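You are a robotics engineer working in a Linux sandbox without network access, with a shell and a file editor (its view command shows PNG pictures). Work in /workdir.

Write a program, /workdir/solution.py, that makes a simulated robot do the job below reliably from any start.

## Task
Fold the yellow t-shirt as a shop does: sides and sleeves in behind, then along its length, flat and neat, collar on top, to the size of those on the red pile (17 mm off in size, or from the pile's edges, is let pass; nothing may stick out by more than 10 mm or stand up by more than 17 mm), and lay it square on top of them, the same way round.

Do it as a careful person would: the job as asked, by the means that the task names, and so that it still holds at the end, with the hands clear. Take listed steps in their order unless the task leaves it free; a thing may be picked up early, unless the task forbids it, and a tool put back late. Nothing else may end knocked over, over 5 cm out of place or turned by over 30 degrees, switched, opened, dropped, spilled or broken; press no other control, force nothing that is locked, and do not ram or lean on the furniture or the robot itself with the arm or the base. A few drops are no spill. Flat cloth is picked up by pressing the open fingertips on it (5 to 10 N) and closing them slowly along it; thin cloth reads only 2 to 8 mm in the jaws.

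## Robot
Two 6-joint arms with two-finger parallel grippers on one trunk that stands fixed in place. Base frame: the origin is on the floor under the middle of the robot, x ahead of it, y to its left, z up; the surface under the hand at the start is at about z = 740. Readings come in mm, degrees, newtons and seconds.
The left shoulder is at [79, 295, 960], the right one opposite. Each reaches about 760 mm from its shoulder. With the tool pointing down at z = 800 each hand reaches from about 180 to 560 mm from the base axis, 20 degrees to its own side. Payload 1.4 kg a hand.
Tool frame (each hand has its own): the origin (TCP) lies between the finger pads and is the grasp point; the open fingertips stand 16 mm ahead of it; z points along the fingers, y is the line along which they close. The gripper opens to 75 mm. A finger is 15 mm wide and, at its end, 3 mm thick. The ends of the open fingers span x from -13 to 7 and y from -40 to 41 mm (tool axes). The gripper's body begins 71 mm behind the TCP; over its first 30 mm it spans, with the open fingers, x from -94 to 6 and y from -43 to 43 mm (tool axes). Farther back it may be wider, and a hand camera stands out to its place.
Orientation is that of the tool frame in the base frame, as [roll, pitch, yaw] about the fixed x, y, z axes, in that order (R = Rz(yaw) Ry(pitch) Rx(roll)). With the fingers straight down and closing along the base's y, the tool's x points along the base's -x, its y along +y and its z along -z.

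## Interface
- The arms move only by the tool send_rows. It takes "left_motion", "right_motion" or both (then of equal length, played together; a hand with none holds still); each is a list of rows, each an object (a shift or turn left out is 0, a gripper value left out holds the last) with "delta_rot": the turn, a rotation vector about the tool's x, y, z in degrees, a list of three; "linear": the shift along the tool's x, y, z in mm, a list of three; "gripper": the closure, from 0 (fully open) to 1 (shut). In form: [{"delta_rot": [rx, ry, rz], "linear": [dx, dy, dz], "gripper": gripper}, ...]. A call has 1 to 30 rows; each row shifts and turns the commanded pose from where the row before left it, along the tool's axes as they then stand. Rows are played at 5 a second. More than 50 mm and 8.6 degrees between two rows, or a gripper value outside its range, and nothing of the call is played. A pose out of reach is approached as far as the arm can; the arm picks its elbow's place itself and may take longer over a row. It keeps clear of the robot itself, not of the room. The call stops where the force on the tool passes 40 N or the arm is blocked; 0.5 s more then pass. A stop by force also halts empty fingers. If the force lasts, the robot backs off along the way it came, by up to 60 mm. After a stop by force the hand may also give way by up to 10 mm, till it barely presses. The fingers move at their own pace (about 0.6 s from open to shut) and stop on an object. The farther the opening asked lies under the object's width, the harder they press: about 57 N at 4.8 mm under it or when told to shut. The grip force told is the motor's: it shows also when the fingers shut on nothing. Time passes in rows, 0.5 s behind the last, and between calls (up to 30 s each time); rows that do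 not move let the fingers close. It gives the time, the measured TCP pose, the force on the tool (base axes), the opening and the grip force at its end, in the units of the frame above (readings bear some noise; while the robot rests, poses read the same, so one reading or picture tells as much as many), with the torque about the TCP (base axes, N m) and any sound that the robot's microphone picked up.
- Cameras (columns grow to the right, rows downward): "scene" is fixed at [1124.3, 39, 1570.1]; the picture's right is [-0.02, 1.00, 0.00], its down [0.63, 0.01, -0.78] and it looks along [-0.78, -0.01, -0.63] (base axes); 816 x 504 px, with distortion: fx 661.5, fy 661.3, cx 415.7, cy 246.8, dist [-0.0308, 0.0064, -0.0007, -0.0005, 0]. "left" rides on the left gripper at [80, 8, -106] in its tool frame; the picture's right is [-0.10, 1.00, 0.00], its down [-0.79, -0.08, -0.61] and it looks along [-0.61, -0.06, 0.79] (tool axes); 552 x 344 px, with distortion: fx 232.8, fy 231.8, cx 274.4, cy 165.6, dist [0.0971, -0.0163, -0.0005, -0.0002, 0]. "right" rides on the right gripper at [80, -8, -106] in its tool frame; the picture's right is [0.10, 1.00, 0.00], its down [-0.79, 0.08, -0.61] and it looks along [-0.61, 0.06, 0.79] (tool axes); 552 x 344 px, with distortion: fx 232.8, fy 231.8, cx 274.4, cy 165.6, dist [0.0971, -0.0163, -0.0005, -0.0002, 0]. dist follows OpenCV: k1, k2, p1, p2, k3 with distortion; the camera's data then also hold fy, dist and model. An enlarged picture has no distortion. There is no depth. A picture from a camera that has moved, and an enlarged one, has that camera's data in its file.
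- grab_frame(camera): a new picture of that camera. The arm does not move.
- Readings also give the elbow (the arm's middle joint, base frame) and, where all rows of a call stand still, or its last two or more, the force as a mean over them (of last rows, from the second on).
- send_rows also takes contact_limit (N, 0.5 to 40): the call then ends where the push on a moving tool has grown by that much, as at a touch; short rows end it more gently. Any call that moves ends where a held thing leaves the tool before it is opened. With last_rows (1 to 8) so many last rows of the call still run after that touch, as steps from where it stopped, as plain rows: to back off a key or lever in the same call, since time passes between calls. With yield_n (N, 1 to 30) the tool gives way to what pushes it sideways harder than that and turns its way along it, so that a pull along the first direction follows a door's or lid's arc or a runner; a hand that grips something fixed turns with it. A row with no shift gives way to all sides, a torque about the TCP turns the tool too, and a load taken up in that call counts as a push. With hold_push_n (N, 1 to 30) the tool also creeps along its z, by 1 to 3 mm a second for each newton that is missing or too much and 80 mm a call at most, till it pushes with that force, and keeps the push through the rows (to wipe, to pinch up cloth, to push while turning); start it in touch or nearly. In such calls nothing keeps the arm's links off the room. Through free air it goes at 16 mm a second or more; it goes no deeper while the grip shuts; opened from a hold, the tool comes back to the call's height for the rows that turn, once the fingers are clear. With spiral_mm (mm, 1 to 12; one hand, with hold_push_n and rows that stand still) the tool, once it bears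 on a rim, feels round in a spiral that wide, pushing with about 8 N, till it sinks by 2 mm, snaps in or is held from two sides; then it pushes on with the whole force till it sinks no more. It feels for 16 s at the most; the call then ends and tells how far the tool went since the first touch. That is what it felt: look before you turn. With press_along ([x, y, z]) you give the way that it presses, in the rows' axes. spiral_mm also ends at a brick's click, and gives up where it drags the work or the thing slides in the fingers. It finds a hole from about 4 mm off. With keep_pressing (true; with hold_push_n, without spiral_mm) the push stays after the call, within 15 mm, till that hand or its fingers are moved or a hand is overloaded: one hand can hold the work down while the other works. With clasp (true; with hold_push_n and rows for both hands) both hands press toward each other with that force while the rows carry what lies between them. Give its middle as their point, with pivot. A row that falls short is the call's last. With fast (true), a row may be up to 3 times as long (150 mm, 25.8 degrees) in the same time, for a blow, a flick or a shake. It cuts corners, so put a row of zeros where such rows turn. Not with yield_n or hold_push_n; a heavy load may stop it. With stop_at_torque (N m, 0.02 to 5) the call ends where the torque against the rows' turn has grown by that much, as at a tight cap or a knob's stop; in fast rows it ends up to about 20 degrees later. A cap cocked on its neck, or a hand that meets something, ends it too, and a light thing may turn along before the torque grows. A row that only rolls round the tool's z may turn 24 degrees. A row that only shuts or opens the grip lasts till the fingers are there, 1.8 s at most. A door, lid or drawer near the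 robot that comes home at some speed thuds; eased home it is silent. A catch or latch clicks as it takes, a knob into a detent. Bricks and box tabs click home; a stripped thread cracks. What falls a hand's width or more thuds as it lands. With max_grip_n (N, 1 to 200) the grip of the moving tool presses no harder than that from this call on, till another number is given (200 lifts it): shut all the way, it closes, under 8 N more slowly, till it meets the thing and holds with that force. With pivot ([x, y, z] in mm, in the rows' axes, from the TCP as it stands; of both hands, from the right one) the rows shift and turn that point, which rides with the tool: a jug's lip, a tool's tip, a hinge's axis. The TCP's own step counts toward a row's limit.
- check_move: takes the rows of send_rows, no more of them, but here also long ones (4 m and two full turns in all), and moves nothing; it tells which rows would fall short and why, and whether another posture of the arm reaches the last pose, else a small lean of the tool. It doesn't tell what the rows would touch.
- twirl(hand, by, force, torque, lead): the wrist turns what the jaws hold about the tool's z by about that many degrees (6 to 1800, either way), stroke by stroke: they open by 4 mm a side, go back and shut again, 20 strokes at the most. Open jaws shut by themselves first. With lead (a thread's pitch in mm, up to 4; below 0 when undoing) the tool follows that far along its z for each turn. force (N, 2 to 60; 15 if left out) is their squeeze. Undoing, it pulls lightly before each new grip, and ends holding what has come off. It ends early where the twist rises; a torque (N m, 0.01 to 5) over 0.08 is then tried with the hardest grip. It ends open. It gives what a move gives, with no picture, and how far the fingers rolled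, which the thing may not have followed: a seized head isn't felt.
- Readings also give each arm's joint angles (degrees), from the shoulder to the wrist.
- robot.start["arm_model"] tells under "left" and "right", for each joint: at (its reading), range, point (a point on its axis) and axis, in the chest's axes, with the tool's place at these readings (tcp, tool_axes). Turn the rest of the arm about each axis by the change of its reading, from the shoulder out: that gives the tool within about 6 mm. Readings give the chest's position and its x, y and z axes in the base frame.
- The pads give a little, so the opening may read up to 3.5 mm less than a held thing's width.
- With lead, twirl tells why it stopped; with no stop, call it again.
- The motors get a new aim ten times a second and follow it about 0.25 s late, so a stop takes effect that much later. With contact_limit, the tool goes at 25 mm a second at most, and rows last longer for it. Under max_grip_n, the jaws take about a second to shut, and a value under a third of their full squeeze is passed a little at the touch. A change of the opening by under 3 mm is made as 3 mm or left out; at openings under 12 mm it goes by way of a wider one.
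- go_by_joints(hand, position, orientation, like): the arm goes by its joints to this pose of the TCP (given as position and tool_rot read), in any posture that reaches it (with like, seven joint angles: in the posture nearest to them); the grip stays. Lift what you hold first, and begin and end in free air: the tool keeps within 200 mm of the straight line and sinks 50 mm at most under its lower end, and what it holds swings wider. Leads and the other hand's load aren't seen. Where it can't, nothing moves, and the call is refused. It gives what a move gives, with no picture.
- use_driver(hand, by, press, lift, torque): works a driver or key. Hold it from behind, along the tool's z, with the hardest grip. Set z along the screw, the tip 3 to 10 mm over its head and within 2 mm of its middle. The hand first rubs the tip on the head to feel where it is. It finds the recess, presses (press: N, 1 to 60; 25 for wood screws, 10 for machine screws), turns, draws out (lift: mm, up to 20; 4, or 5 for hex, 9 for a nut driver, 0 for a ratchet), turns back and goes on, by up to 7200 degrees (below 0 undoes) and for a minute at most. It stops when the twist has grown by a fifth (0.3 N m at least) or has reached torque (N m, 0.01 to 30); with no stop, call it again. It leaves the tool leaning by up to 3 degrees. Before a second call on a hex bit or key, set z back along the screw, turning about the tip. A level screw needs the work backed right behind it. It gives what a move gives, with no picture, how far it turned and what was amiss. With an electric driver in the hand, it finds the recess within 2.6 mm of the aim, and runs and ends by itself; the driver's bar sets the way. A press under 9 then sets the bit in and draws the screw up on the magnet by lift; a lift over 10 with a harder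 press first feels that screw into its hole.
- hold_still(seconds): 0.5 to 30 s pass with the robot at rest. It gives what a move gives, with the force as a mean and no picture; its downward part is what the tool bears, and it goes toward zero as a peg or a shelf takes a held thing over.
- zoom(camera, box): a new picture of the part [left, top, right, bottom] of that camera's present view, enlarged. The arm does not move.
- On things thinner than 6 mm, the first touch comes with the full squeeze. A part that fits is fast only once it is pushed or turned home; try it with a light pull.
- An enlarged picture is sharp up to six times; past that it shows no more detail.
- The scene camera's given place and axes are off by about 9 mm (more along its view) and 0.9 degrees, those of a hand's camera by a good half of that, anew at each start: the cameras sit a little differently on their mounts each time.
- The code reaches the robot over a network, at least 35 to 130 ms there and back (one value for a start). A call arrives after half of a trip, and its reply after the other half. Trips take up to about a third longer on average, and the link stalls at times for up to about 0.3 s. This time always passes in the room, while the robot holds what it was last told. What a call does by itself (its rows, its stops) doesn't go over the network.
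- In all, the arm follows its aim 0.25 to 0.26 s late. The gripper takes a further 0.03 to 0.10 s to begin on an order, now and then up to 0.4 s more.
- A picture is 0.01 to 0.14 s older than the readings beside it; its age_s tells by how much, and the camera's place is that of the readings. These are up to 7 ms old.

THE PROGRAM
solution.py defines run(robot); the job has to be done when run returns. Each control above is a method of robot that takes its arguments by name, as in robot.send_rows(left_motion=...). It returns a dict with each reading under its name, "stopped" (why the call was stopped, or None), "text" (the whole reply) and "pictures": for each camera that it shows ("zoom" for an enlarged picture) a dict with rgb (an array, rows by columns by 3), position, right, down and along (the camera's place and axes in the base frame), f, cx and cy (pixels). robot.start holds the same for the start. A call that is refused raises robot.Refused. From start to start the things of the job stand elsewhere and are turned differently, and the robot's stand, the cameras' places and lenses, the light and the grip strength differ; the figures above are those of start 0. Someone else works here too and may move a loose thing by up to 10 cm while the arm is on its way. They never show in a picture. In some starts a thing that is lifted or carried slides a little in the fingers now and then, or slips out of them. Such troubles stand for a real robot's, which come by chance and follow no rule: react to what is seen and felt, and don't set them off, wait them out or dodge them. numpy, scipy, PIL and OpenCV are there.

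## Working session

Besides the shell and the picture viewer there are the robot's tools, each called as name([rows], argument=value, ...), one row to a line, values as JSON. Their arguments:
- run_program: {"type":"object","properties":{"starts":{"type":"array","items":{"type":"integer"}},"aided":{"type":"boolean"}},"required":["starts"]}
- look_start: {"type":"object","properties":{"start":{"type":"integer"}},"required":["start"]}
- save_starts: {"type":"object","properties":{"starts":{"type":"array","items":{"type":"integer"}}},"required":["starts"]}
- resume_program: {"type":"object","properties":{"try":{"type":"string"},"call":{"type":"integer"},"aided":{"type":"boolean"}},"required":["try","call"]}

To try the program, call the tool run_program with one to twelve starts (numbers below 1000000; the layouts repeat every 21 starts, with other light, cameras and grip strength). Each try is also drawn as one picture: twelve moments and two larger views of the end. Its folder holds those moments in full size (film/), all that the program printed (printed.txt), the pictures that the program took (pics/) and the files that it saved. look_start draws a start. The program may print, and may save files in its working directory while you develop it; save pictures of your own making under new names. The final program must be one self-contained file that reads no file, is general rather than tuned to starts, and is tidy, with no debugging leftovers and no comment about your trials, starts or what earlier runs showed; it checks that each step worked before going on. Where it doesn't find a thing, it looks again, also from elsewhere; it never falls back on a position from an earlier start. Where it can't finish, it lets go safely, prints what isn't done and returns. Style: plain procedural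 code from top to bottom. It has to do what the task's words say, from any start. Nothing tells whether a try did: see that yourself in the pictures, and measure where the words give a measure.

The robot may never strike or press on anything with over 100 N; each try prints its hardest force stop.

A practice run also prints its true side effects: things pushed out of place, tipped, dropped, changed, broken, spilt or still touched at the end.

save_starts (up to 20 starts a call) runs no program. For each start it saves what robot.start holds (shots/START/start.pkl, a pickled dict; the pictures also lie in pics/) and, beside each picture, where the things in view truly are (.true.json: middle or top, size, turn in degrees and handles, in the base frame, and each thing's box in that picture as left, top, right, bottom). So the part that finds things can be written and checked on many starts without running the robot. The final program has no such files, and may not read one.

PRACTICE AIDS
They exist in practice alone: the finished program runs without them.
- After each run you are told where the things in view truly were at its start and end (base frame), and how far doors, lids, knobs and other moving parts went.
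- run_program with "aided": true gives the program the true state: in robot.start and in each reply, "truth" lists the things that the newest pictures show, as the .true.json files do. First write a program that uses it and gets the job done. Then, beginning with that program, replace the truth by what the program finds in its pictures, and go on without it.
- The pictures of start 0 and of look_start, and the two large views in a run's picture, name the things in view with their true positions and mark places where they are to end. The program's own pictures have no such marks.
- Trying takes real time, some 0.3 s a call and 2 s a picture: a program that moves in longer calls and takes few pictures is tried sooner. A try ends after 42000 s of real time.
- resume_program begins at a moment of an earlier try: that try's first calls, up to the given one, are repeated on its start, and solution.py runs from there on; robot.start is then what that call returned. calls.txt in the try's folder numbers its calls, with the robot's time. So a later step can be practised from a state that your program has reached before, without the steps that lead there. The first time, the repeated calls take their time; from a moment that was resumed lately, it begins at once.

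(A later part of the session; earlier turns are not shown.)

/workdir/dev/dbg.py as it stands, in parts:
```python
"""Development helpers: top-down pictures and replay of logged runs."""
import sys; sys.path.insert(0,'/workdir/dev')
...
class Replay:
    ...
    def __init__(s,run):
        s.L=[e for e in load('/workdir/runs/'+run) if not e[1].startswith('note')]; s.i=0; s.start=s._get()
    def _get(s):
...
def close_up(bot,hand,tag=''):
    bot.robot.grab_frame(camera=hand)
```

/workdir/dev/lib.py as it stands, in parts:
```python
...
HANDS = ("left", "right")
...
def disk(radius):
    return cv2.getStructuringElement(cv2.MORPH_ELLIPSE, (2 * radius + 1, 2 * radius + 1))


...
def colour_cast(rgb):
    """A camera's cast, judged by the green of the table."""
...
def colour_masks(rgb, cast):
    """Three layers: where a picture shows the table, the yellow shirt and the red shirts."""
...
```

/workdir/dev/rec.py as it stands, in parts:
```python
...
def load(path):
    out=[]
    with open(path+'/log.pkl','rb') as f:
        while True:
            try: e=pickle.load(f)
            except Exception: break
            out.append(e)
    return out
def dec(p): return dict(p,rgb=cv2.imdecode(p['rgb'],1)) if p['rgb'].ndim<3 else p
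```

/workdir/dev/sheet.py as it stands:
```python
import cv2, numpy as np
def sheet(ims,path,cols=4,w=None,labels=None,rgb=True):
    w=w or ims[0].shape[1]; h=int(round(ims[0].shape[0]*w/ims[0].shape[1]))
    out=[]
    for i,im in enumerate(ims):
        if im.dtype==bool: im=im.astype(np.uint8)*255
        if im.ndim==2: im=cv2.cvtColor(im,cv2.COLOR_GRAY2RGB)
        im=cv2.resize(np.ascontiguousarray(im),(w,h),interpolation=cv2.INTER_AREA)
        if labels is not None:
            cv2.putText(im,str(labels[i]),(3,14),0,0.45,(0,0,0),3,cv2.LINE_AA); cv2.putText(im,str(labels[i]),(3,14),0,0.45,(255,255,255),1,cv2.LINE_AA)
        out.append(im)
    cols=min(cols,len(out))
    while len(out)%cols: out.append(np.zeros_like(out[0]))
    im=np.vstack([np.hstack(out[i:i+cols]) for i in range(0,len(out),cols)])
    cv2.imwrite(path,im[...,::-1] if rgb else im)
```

```bash
cd /workdir; for s in 1 2 4 5 6 7 8 9 10 12 15 18; do echo "== $s"; grep -v '^  #' runs/010_start$s/printed.txt | grep -v '^LOOK\|^  got\|^  laid\|^ *$\|^wall\|^PILE' | cut -c1-130; done | cut -c1-130 | grep -v carried | head -230
```

```text
== 1
namespace(back=False, cuff='anchor', small=False, collar_over=False, across=0)
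MOVE draw strain 0.5 cost 0.024767374222281865 [460. 540.  90.] {'left': (array([464.1,  26.2, 741.5]), array([460. , 540. , 752.3
LINE 461.75990196741674
MOVE ends strain 1.4 cost 0.6016912823494096 [640.  40.   0.] {'left': (array([452.7, 521.6, 741.5]), array([640. , 267.9, 752.3])
MATCH top 0.51 cov 1.00 hem 0.55
 tips 1 [array([370.7, -57.9]), array([ 650. , -183.9])]
 tips -1 [array([657.9, 264. ]), None]
MOVE side strain 2.0 cost 2.1240180546466765 [280.   60.  187.5] {'left': (array([385. , -46.9, 741.5]), array([259.1, 218.8, 752.
FLAT [490.4 276.4  76.9] 0.3831732577846202 planned [479.  294.4  82.1] folds False
MATCH top 0.62 cov 1.00 hem 0.47
 tips 1 [None, array([290. , -93.4])]
 tips -1 [array([692.8, 110. ]), None]
MOVE draw strain 1.0 cost 0.10903416971171213 [560.  400.   67.5] {'left': (array([306.4, -83.3, 740.3]), array([560. , 400. , 752
LINE 443.0317285429267
MOVE ends strain 2.0 cost 0.8071746350709759 [640.  20.   0.] {'left': (array([593.2, 425.9, 743.6]), array([640. , 238.5, 752.3])
MATCH top 0.31 cov 0.90 hem 0.60
MOVE draw strain 0.8 cost 0.2186069617910557 [ 340. -120.  240.] {'left': (array([652.8, 237. , 744.3]), array([ 340. , -120. ,  7
LINE 454.7018631164379
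MOVE ends strain 1.3 cost 0.6752220964704131 [640.   60.    7.5] {'right': (array([ 323.6, -115.7,  741.5]), array([ 669.3, -162.4
MATCH top 0.51 cov 0.99 hem 0.54
 tips 1 [array([374.7, -90. ]), array([ 695.9, -169.9])]
 tips -1 [array([636. , 281.4]), None]
MOVE side strain 2.6 cost 2.612337810492017 [280.   60.  187.5] {'left': (array([388. , -77.8, 742.7]), array([259.1, 218.8, 752.3
FLAT [475.9 294.   82.1] 0.7325268456093512 planned [479.  294.4  82.1] folds False
CUFF 2.4969753670981687
MOVE sleeve strain 0.9 cost None  {'left': (array([254.4, 179.9, 742.1]), array([466.8, 150.5, 756.3]))}
EDGE None
CUFF 4.818966359610682
MOVE sleeve strain 3.0 cost None  {'left': (array([665.1, 123.1, 745.1]), array([438.5, 154.5, 756.3]))}
STRIP [442.2  85.6  82.5] [409.  163.7]
MOVE length strain 0.4 cost None  {'right': (array([ 417.8, -100.4,  741.5]), array([460.7, 226.9, 760.3]))}
PACK [457.1 178.1  84.3] [214.6 173.5]
MOVE carry strain 0.7 cost 0.7501573737777888  {'right': (array([447.1,  77.2, 742.7]), array([ 405.1, -343.6,  796.2]))}
PLACED [30.6 -0.6] 8.875863816373624 [243.1 163.9] [{'name': 'folded red t-shirt', 'centre': [493.0, -376.0, 771.0], 'size': [189.
cpu 24.60947686 22:02:01
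== 2
namespace(back=True, cuff='across', small=False, collar_over=False, across=0)
MOVE draw strain 0.5 cost 0.1656131293695115 [460.  580.   82.5] {'left': (array([325.5, 231.4, 740. ]), array([460., 580., 752.])
LINE 479.41359464121825
MOVE ends strain 1.5 cost 0.9080186402402581 [640.  120.    7.5] {'left': (array([453.2, 569.8, 741.1]), array([609.1, 354.7, 751.
MATCH top 0.48 cov 0.99 hem 0.48
 tips 1 [array([408.1, -33.9]), array([ 676. , -109.3])]
 tips -1 [array([622. , 361.9]), None]
MOVE side strain 2.2 cost 2.431619535499005 [280.  100.  187.5] {'left': (array([419.8, -20.2, 741.1]), array([478.7, 228.2, 755.9
FLAT [489.2 309.6  77. ] 0.35116631257712866 planned [479.  334.4  82.1] folds True
MATCH top 0.38 cov 0.90 hem 0.50
MOVE draw strain 0.5 cost 0.1057631244884604 [520. 460.  75.] {'left': (array([357.9, -58.8, 741.1]), array([520. , 460. , 751.9])
LINE 445.6569643399404
MOVE ends strain 1.4 cost 1.170157099108141 [640.  100.    7.5] {'left': (array([527.3, 464.7, 741.1]), array([611.3, 317.9, 751.9
MATCH top 0.34 cov 0.72 hem 0.55
MOVE draw strain 0.6 cost 0.12969645563001572 [340. -20. 240.] {'left': (array([615.3, 301.9, 743.2]), array([340. , -20. , 751.9]
LINE 468.76386113629627
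MOVE ends strain 1.4 cost 1.1575052022983412 [640.  100.    7.5] {'right': (array([330.1, -19. , 739.9]), array([ 670.2, -129.4,  
MATCH top 0.37 cov 0.88 hem 0.57
MOVE draw strain 0.6 cost 0.12538183890498977 [340.  -20.  232.5] {'left': (array([629. , 320.8, 743.2]), array([340. , -20. , 751
LINE 450.4511095164768
MOVE ends strain 1.8 cost 1.3333723818375702 [640.  100.    7.5] {'right': (array([333.3, -19.8, 739.9]), array([ 669. , -120.3,  
Traceback (most recent call last):
  File "/workdir/dev/dbg.py", line 82, in run
    try: f(Rec(robot))
         ~^^^^^^^^^^^^
  File "solution.py", line 82, in run
    shirt,pose,sides=spread(bot,V)
                     ~~~~~~^^^^^^^
  File "solution.py", line 76, in spread
    raise GiveUp('not spread')
lib.GiveUp: not spread
cpu 21.102798972 21:55:32
== 4
namespace(back=False, cuff='plain', small=True, collar_over=False, across=90)
MOVE draw strain 0.4 cost 0.13194932608232557 [520.  520.   82.5] {'left': (array([510.5, 151.5, 741.5]), array([520. , 520. , 752
LINE 425.8155790062749
MOVE draw strain 0.4 cost 0.13487395322271345 [520.  520.   82.5] {'left': (array([532.3, 143.5, 741.5]), array([520. , 520. , 752
LINE 459.2264767525304
MOVE ends strain 2.0 cost 1.2519984153896744 [620.  100.    7.5] {'left': (array([526.7, 516.2, 742.7]), array([590.4, 324.7, 752.
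MATCH top 0.61 cov 0.99 hem 0.52
 tips 1 [array([ 667.3, -117.9]), None]
 tips -1 [array([370.6, 231.9]), None]
MOVE draw strain 1.4 cost 0.8953981199753487 [340. 320. 120.] {'right': (array([ 651.2, -107.2,  744.8]), array([340. , 320. , 752
LINE 451.14811038602534
MOVE ends strain 1.0 cost 1.3607777487584418 [620.  100.    7.5] {'left': (array([335.8, 323.4, 740.3]), array([590.9, 320.7, 752.
MATCH top 0.48 cov 0.89 hem 0.42
MOVE draw strain 0.4 cost 0.11494248461362161 [400.  -60.  247.5] {'left': (array([590.2, 318. , 742.6]), array([400. , -60. , 752
LINE 440.8552953233081
MOVE ends strain 1.2 cost 1.3254027776185708 [640.   80.    7.5] {'right': (array([404.4, -64. , 741.5]), array([ 668.4, -135.6,  
MATCH top 0.30 cov 0.95 hem 0.91
 tips 1 [array([635.9, 295.3]), array([356.1, 213.9])]
 tips -1 [array([ 674. , -161.9]), array([364. , -81.4])]
MOVE side strain 5.9 cost 8.036729974855554 [300. 140. 180.] {'right': (array([ 667.9, -144.9,  744.7]), array([300. , -20.2, 752.
FLAT [518.2 -71.4 282.4] 0.5130857217267283 planned [527.9 -66.4 -74.6] folds False
MATCH top 0.58 cov 1.00 hem 0.65
 tips 1 [array([731.9,  82. ]), None]
 tips -1 [array([288.1, -38. ]), array([280.7, 307.9])]
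MOVE side strain 1.3 cost 7.795489123297916 [300. 140. 180.] {'right': (array([298. , -22.9, 740.2]), array([300. , -20.2, 752.2])
Traceback (most recent call last):
  File "/workdir/dev/dbg.py", line 82, in run
    try: f(Rec(robot))
         ~^^^^^^^^^^^^
  File "solution.py", line 82, in run
    shirt,pose,sides=spread(bot,V)
                     ~~~~~~^^^^^^^
  File "solution.py", line 76, in spread
    raise GiveUp('not spread')
lib.GiveUp: not spread
cpu 21.325386256 21:55:57
== 5
namespace(back=True, cuff='anchor', small=True, collar_over=True, across=0)
MOVE draw strain 1.2 cost 0.09217415258716438 [480.  360.   82.5] {'left': (array([ 425.6, -150.6,  744. ]), array([480., 360., 75
LINE 441.9394378618424
MOVE ends strain 1.4 cost 0.6451543484794721 [620.  20.   0.] {'left': (array([480. , 357.2, 741.4]), array([620. , 238. , 752.2])
MATCH top 0.40 cov 0.93 hem 0.61
MOVE draw strain 0.6 cost 0.09302311818115627 [ 360. -200.  240.] {'left': (array([622.3, 235.7, 743.6]), array([ 360. , -200. ,  
LINE 420.9162271111436
MOVE draw strain 0.8 cost 0.1603352985582204 [ 340. -240.  240.] {'left': (array([592.2, 105.5, 743.7]), array([ 340. , -240. ,  7
LINE 499.6543855346401
MOVE ends strain 1.9 cost 0.6122237647045606 [640. -20.   0.] {'right': (array([ 352.6, -220.4,  741.6]), array([ 640. , -266.8,  
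MATCH top 0.61 cov 1.00 hem 0.49
 tips 1 [array([ 663.8, -269.3]), None]
 tips -1 [array([354. ,  93.9]), array([659.9, 229.3])]
MOVE side strain 1.8 cost 1.725675796660588 [ 280. -100.  180.] {'right': (array([366.9,  81.3, 741.6]), array([ 493.8, -201.1,  7
FLAT [ 522.6 -305.4  286.7] 0.6281657687422234 planned [ 507.9 -306.4  -74.6] folds True
EDGE (array([  0., -98.]), array([-429.9, -107. ]))
CUFF 3.44532704537834
MOVE sleeve strain 3.2 cost None  {'right': (array([ 684.9, -105.1,  745.3]), array([ 447. , -181.8,  756.4]))}
STRIP [446.6 -98.3 283.3] [409.9 175.1]
MOVE length strain 0.4 cost None  {'right': (array([ 487.2, -270.5,  741.6]), array([395.9, 116.9, 760.4]))}
PACK [426.1  20.9 456.3] [175.3 208.7]
MOVE carry strain 0.5 cost 0.5037415107552636  {'right': (array([435. , -60.2, 741.6]), array([ 457.1, -518.7,  796. ]))}
PLACED [26.3 -0.5] 15.909881814240421 [237.8 165. ] [{'name': 'folded red t-shirt', 'centre': [522.0, -508.0, 771.0], 'size': [189
cpu 19.48575668 21:56:36
== 6
namespace(back=False, cuff='across', small=False, collar_over=True, across=0)
MOVE draw strain 0.5 cost 0.105569105681549 [520.  540.   82.5] {'left': (array([456.6, 131.1, 741.4]), array([520. , 540. , 752.2
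LINE 412.3442554031484
MOVE draw strain 0.4 cost 0.1536484966291843 [520.  540.   82.5] {'left': (array([537.6, 180.2, 741.3]), array([520. , 540. , 752.
LINE 447.87814718214116
MOVE ends strain 2.3 cost 1.4234607584007335 [640.  100.    7.5] {'left': (array([525. , 541.5, 742.5]), array([611.2, 319. , 752.
MATCH top 0.33 cov 0.72 hem 0.78
 tips 1 [None, array([612. , 339.8])]
 tips -1 [None, array([402.2, 122. ])]
MOVE draw strain 0.5 cost 0.1046433018902603 [500.  560.   82.5] {'left': (array([420.2, 122.1, 741.4]), array([500. , 560. , 752.
LINE 456.1781882288675
MOVE ends strain 1.9 cost 1.5667997113230243 [640.  100.    7.5] {'left': (array([497.5, 548.6, 741.3]), array([610.6, 323.2, 752.
MATCH top 0.31 cov 1.00 hem 0.48
MOVE draw strain 0.5 cost 0.14867848827634286 [400.  -20.  247.5] {'left': (array([619.6, 313.4, 742.5]), array([400. , -20. , 752
LINE 470.6376679660839
MOVE ends strain 2.5 cost 1.3647601901082431 [660.  100.    7.5] {'right': (array([399. , -25.1, 741.3]), array([ 690.3, -130.3,  
MATCH top 0.27 cov 1.00 hem 0.56
MOVE draw strain 0.5 cost 0.1609747061297661 [400.  -20.  247.5] {'left': (array([534.8, 281.5, 741.3]), array([400. , -20. , 752.
LINE 464.1224149989716
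MOVE ends strain 1.8 cost 1.400381096251408 [660.  100.    7.5] {'right': (array([395.6,  -7. , 741.3]), array([ 689.9, -127.1,  7
Traceback (most recent call last):
  File "/workdir/dev/dbg.py", line 82, in run
    try: f(Rec(robot))
         ~^^^^^^^^^^^^
  File "solution.py", line 82, in run
    shirt,pose,sides=spread(bot,V)
                     ~~~~~~^^^^^^^
  File "solution.py", line 76, in spread
    raise GiveUp('not spread')
lib.GiveUp: not spread
cpu 18.85655711 21:50:44
== 7
namespace(back=True, cuff='plain', small=False, collar_over=False, across=90)
MOVE draw strain 0.5 cost 0.05619487241793757 [480.  560.   82.5] {'left': (array([437.3,  97.3, 741.4]), array([480. , 560. , 752
LINE 430.0510828265702
MOVE draw strain 0.4 cost 0.13616515380762037 [440. 560.  90.] {'left': (array([509.4, 198.5, 741.5]), array([440. , 560. , 752.3]
LINE 427.63873348395293
MOVE draw strain 0.3 cost 0.10196903534345064 [480.  580.   82.5] {'left': (array([413.7, 172.4, 741.5]), array([480. , 580. , 752
LINE 459.0640527258582
MOVE ends strain 2.0 cost 0.6960057792057162 [640.  40.   0.] {'left': (array([501.6, 570.2, 741.6]), array([640. , 266.5, 752.4])
MATCH top 0.60 cov 1.00 hem 0.49
 tips 1 [array([332.7, -52. ]), array([ 648. , -200.5])]
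 tips -1 [array([699.2, 263.9]), None]
MOVE side strain 2.1 cost 1.439975442697865 [280.  80. 180.] {'left': (array([348.5, -43.3, 741.6]), array([493.8, 181.1, 756.4]))
FLAT [526.2 273.5  68.6] 0.6696648242393549 planned [507.9 286.4  74.6] folds True
EDGE (array([-0. , 80.6]), array([-429.9,   71.6]))
CUFF 1.1595812150387779
MOVE sleeve strain 2.7 cost None  {'left': (array([668. ,  66.4, 745.2]), array([487.2, 133.1, 756.4]))}
STRIP [459.1  68.   74.7] [410.5 179.1]
MOVE length strain 0.5 cost None  {'right': (array([ 409.6, -113.7,  741.6]), array([497.2, 207.6, 760.4]))}
PACK [487.2 151.8  65.7] [217.7 170.5]
MOVE carry strain 0.9 cost 0.9345258744593345  {'right': (array([445. ,  58. , 742.7]), array([ 366.8, -355.1,  796.2]))}
PLACED [25.2 -1.9] 13.026111376795768 [233.3 161.4] [{'name': 'folded red t-shirt', 'centre': [459.0, -360.0, 771.0], 'size': [189
cpu 18.578948264 21:48:09
== 8
namespace(back=False, cuff='anchor', small=True, collar_over=False, across=0)
MOVE draw strain 0.5 cost 0.13585846275329655 [500.  560.   82.5] {'left': (array([412.7, 176.8, 741.4]), array([500. , 560. , 752
LINE 412.2125353116032
MOVE draw strain 0.5 cost 0.17699609992104273 [480. 540.  90.] {'left': (array([575.6, 204.7, 742.6]), array([480. , 540. , 752.2]
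LINE 453.33530394877897
MOVE ends strain 2.0 cost 1.3550254845460632 [640.  100.    7.5] {'left': (array([473.7, 538.5, 741.4]), array([610.8, 321.8, 752.
MATCH top 0.59 cov 0.98 hem 0.49
 tips 1 [array([ 665.9, -124.5]), None]
 tips -1 [array([362.2, 211.4]), array([636., 332.])]
MOVE side strain 2.0 cost 8.248775079354457 [680.   0. 345.] {'right': (array([376.8, 200.8, 743.5]), array([ 638.5, -154.7,  752.
FLAT [422.6 -98.5 235.2] 0.39844620140255577 planned [ 406.4 -140.4 -120.4] folds False
MATCH top 0.62 cov 1.00 hem 0.54
 tips 1 [array([ 649.9, -143.3]), array([773.3, 131.9])]
 tips -1 [array([296.1, 134. ]), None]
MOVE draw strain 2.0 cost 1.1798430806895728 [340. 340. 120.] {'right': (array([ 638.8, -129.1,  743.5]), array([340. , 340. , 752
LINE 477.3313031913523
MOVE ends strain 1.0 cost 1.169942530945478 [640.  120.    7.5] {'left': (array([346.2, 368.8, 740.2]), array([609.2, 353.6, 752.2
MATCH top 0.67 cov 1.00 hem 0.53
 tips 1 [array([382. , -37.9]), array([ 688. , -123.3])]
 tips -1 [array([622. , 369.9]), None]
MOVE side strain 2.5 cost 4.266344690594116 [700. 120.   0.] {'left': (array([394.5, -24.9, 741.4]), array([700. , 280.2, 752.2]))
FLAT [491.8 314.2 108.2] 0.6044067416461574 planned [472.1 326.4 105.4] folds False
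MATCH top 0.64 cov 1.00 hem 0.75
 tips 1 [array([300.1, 124. ]), array([ 476.1, -119.9])]
 tips -1 [array([721.9, 291.3]), array([755.3, -11.8])]
MOVE side strain 1.9 cost 5.59017728804287 [300. 120. 180.] {'left': (array([317. , 130.2, 741.4]), array([300. , 280.2, 752.2])),
FLAT [538.4 318.1  70.1] 0.5043132568019258 planned [527.9 326.4  74.6] folds False
MATCH top 0.70 cov 0.99 hem 0.60
 tips 1 [None, array([285.5, -46. ])]
 tips -1 [array([731.4, 134. ]), array([536. , -85.4])]
MOVE side strain 7.2 cost 5.851332799983136 [700. 120.   0.] {'left': (array([713.4, 135.1, 745.1]), array([700. , 280.2, 752.2]))
Traceback (most recent call last):
  File "/workdir/dev/dbg.py", line 82, in run
    try: f(Rec(robot))
         ~^^^^^^^^^^^^
  File "solution.py", line 82, in run
    shirt,pose,sides=spread(bot,V)
                     ~~~~~~^^^^^^^
  File "solution.py", line 76, in spread
    raise GiveUp('not spread')
lib.GiveUp: not spread
cpu 28.127055377 21:56:38
== 9
```

```bash
cd /workdir; dev/py dev/show.py 010 1 5 7 12 k=1: size=700 res=2.4 cols=7
```

```text
(no output)
```

View /workdir/view/a.png

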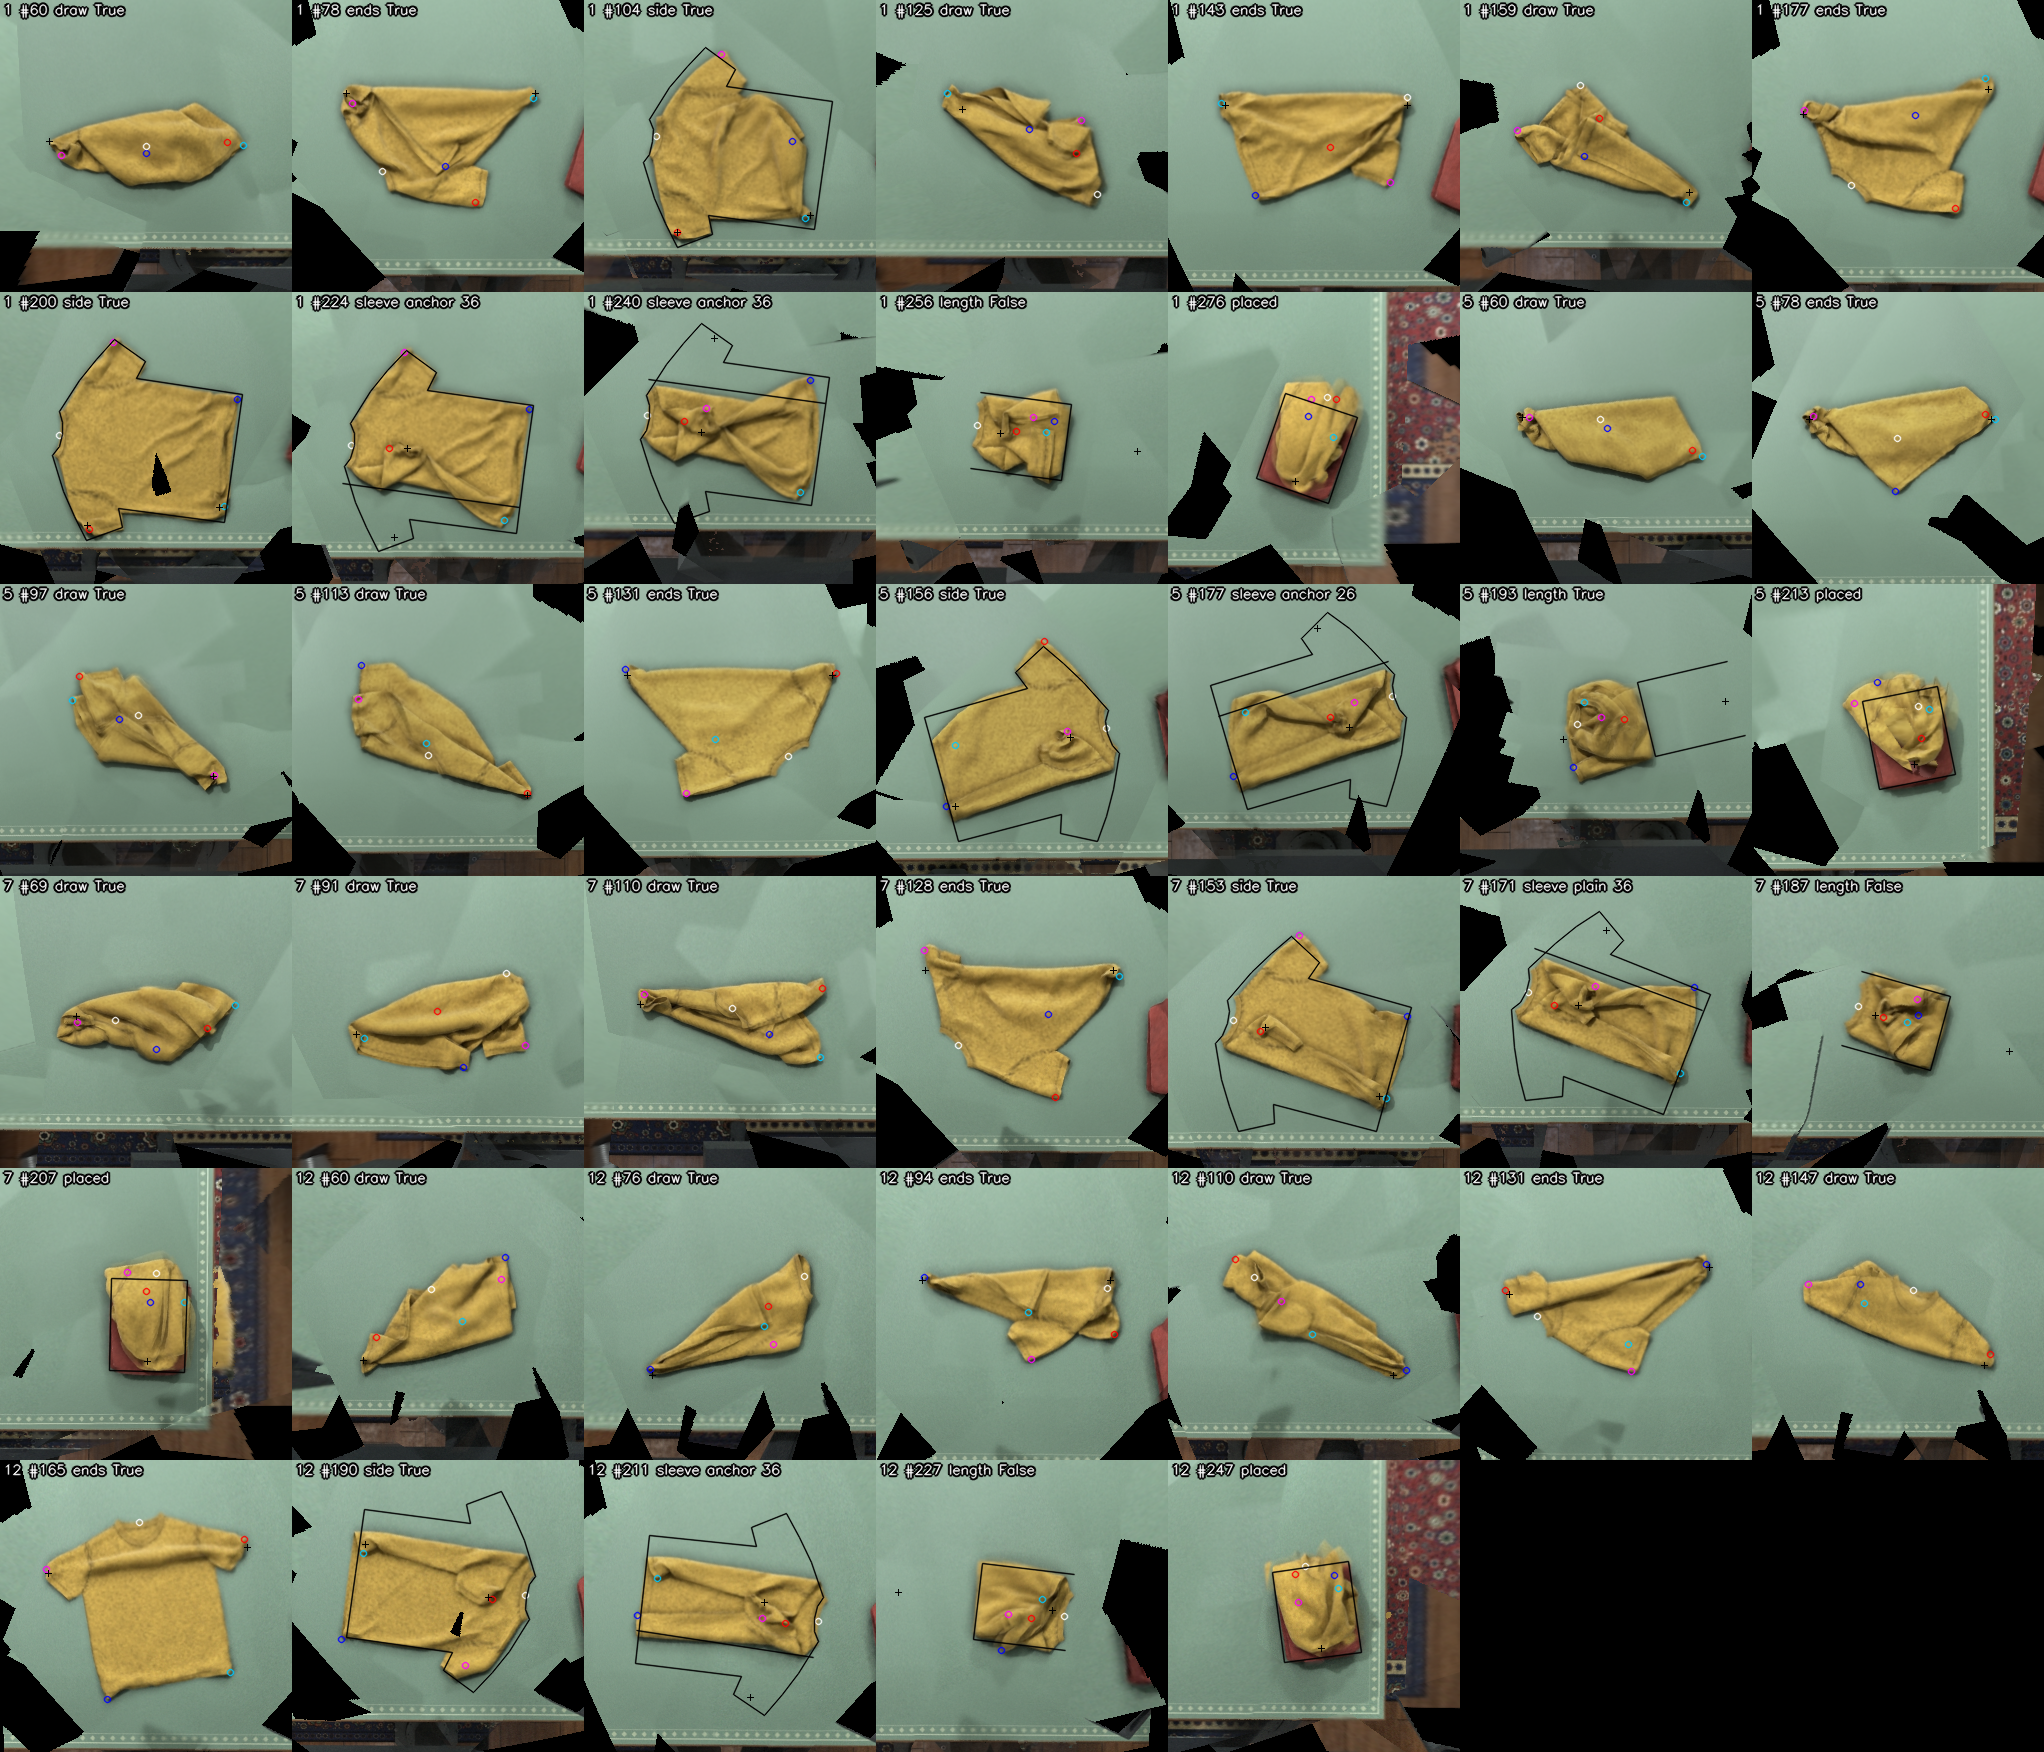

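```bash
cd /workdir; dev/py dev/show.py 010 2 4 6 8 k=1: size=700 res=3.1 cols=9; cp view/a.png view/b.png; dev/py dev/show.py 010 9 10 15 18 k=1: size=700 res=3.1 cols=9
```

```text
(no output)
```

View /workdir/view/b.png

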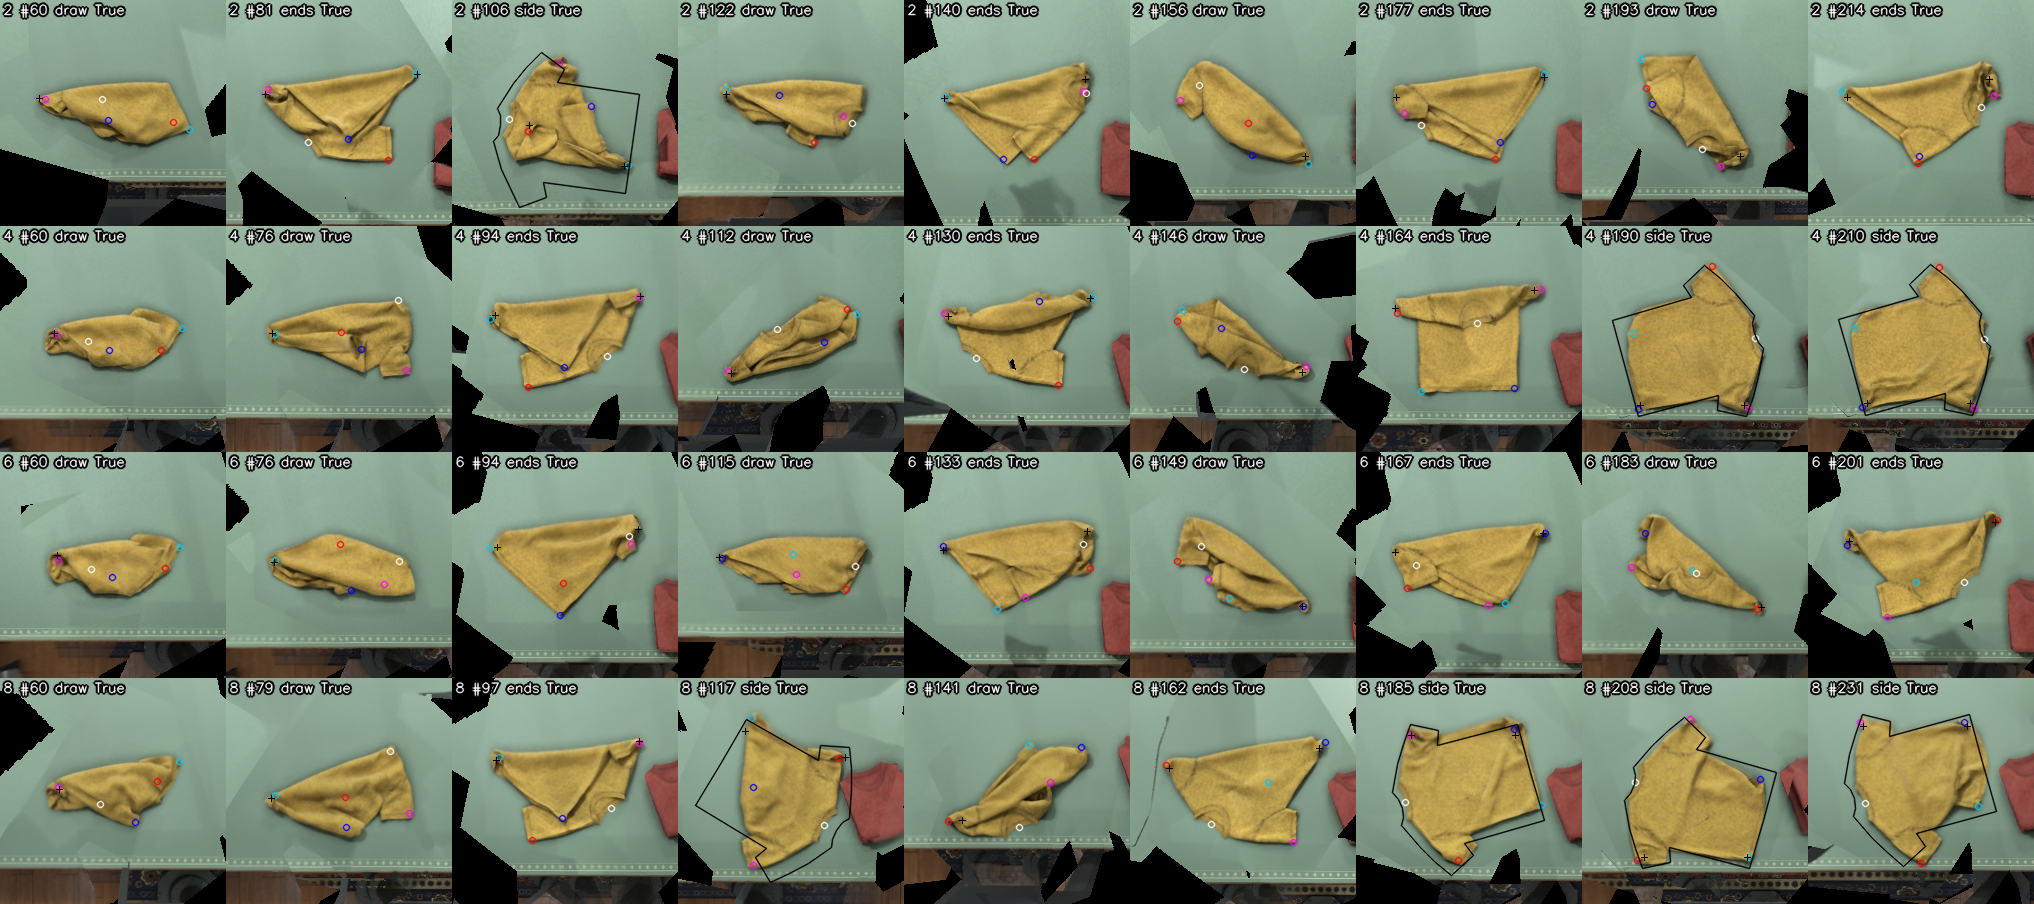

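View /workdir/view/a.png

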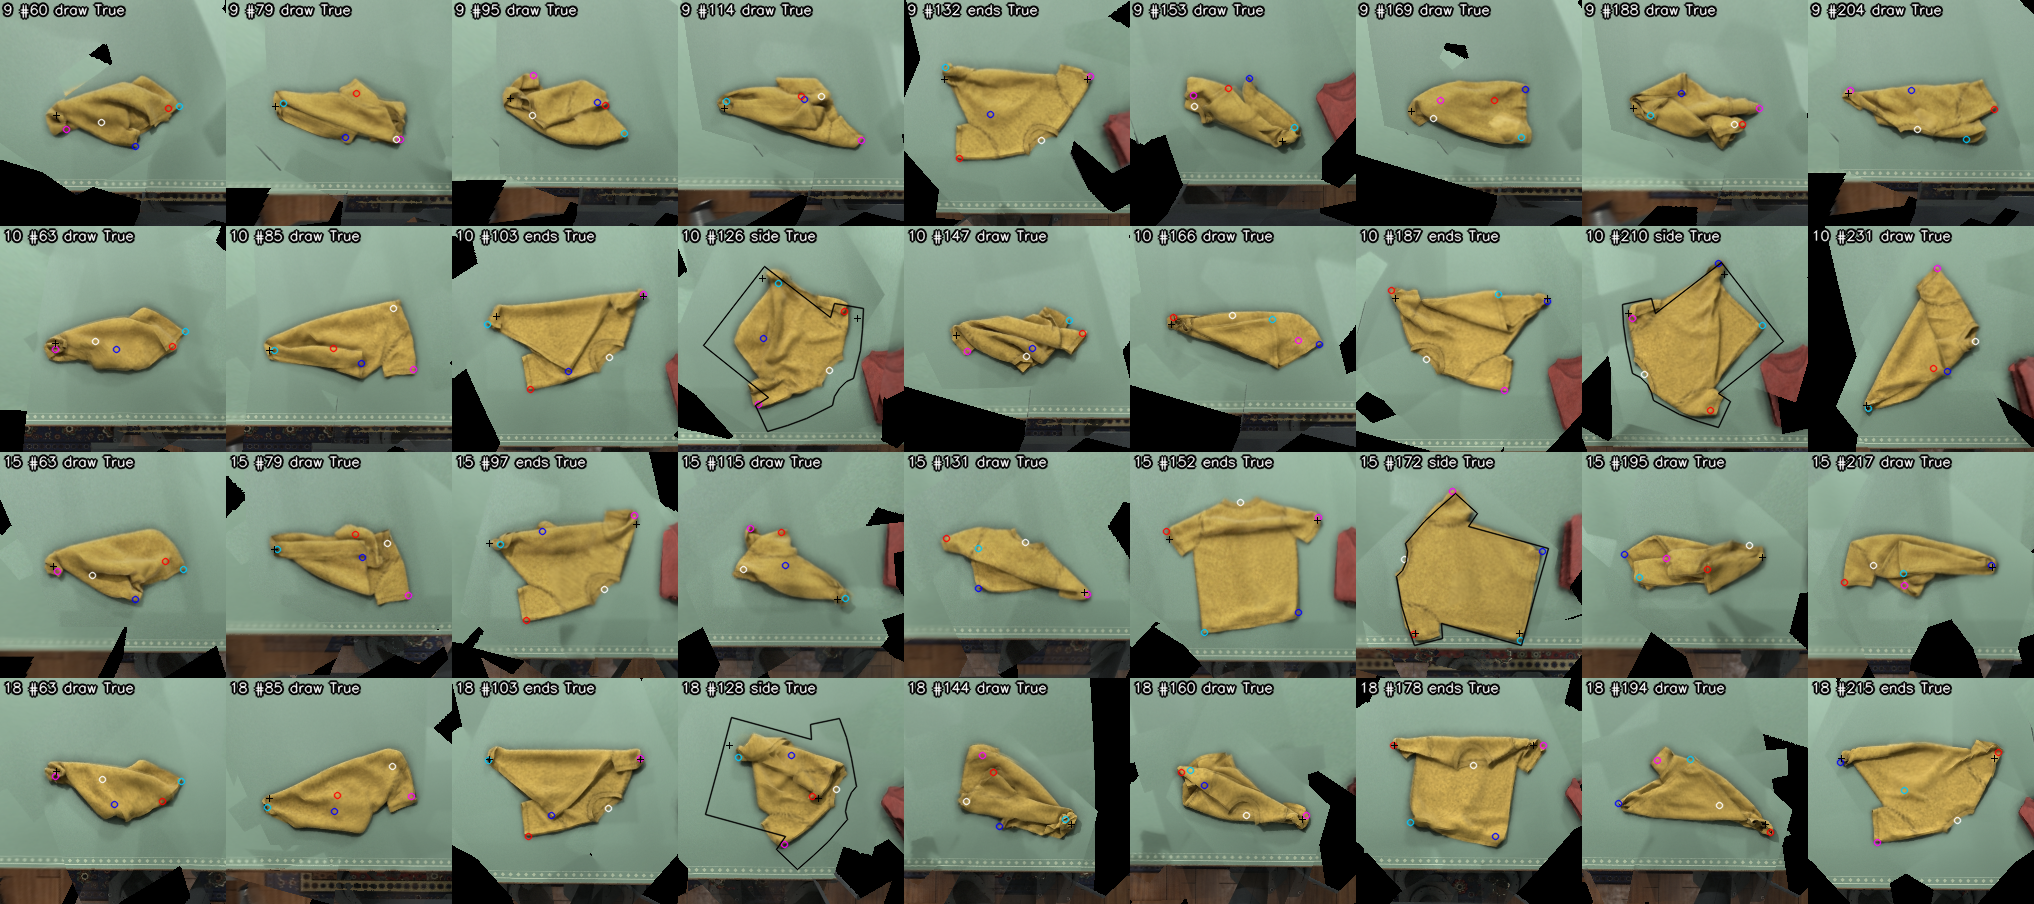

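```bash
cd /workdir/dev; cat > t_scene.py <<'E'
"""t_scene.py run a b [cols]: scene pictures cropped round the yellow, and hand pictures, between calls a and b"""
from dbg import *
ims=[];lab=[]
cols=int(sys.argv[1]); cams=sys.argv[2]
for spec in sys.argv[3:]:
    r,a,b=spec.split(':'); L=load('/workdir/runs/'+r.replace('_','_start')); cast=colour_cast(dec(L[0][3]['pictures']['scene'])['rgb']) if 'scene' in L[0][3].get('pictures',{}) else np.zeros(2); last=None
    for n,name,k,d in L:
        if 'left_gripper_width' in d and name!='grab_frame': last=d
        if int(a)<=n<=int(b) and name=='grab_frame':
            for c,p in d.get('pictures',{}).items():
                im=dec(p)['rgb']; held=min(last['left_gripper_width'],last['right_gripper_width'])<30
                if c=='scene' and 's' in cams:
                    m=colour_masks(im,cast)[...,1]; n_,l,st,ce=cv2.connectedComponentsWithStats(cv2.morphologyEx(m,cv2.MORPH_OPEN,disk(2)))
                    x,y=(ce[1+st[1:,4].argmax()] if n_>1 else (400,350)); x=int(np.clip(x-120,0,816-240)); y=int(np.clip(y-100,0,504-180))
                    ims.append(cv2.resize(im[y:y+180,x:x+240],(400,300),interpolation=cv2.INTER_CUBIC)); lab.append(f'{r} {n}')
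                elif c in HANDS and 'h' in cams and held: ims.append(cv2.resize(im[:300,76:476],(400,300))); lab.append(f'{r} {n} {c}')
sheet(ims,'/workdir/view/a.png',cols,labels=lab)
E
./py t_scene.py 5 sh 010_12:212:245 010_7:186:205; grep -h LOOK ../runs/010_start{1,5,7,12}/printed.txt | sed "s/{.*'top_z'/top/; s/, 'own.*//" | grep -v "draw\|heap"
```

```text
LOOK ends True area 90664 top: 771.0
LOOK side True area 116660 top: 777.0
LOOK ends True area 89404 top: 773.0
LOOK ends True area 90536 top: 778.0
LOOK side True area 142100 top: 768.0
LOOK sleeve anchor 36 area 108672 top: 775.0
LOOK sleeve anchor 36 area 75952 top: 786.0
LOOK length False area 36964 top: 792.0
LOOK placed area 36844 top: 836.0
LOOK ends True area 62212 top: 776.0
LOOK ends True area 101184 top: 765.0
LOOK side True area 110152 top: 767.0
LOOK sleeve anchor 26 area 72732 top: 782.0
LOOK length True area 33792 top: 811.0
LOOK placed area 36848 top: 848.0
LOOK ends True area 97632 top: 771.0
LOOK side True area 102444 top: 783.0
LOOK sleeve plain 36 area 73316 top: 783.0
LOOK length False area 36172 top: 815.0
LOOK placed area 36220 top: 839.0
LOOK ends True area 60888 top: 776.0
LOOK ends True area 73012 top: 773.0
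LOOK ends True area 138408 top: 766.0
LOOK side True area 115308 top: 769.0
LOOK sleeve anchor 36 area 78220 top: 778.0
LOOK length False area 39764 top: 814.0
LOOK placed area 36064 top: 839.0
```

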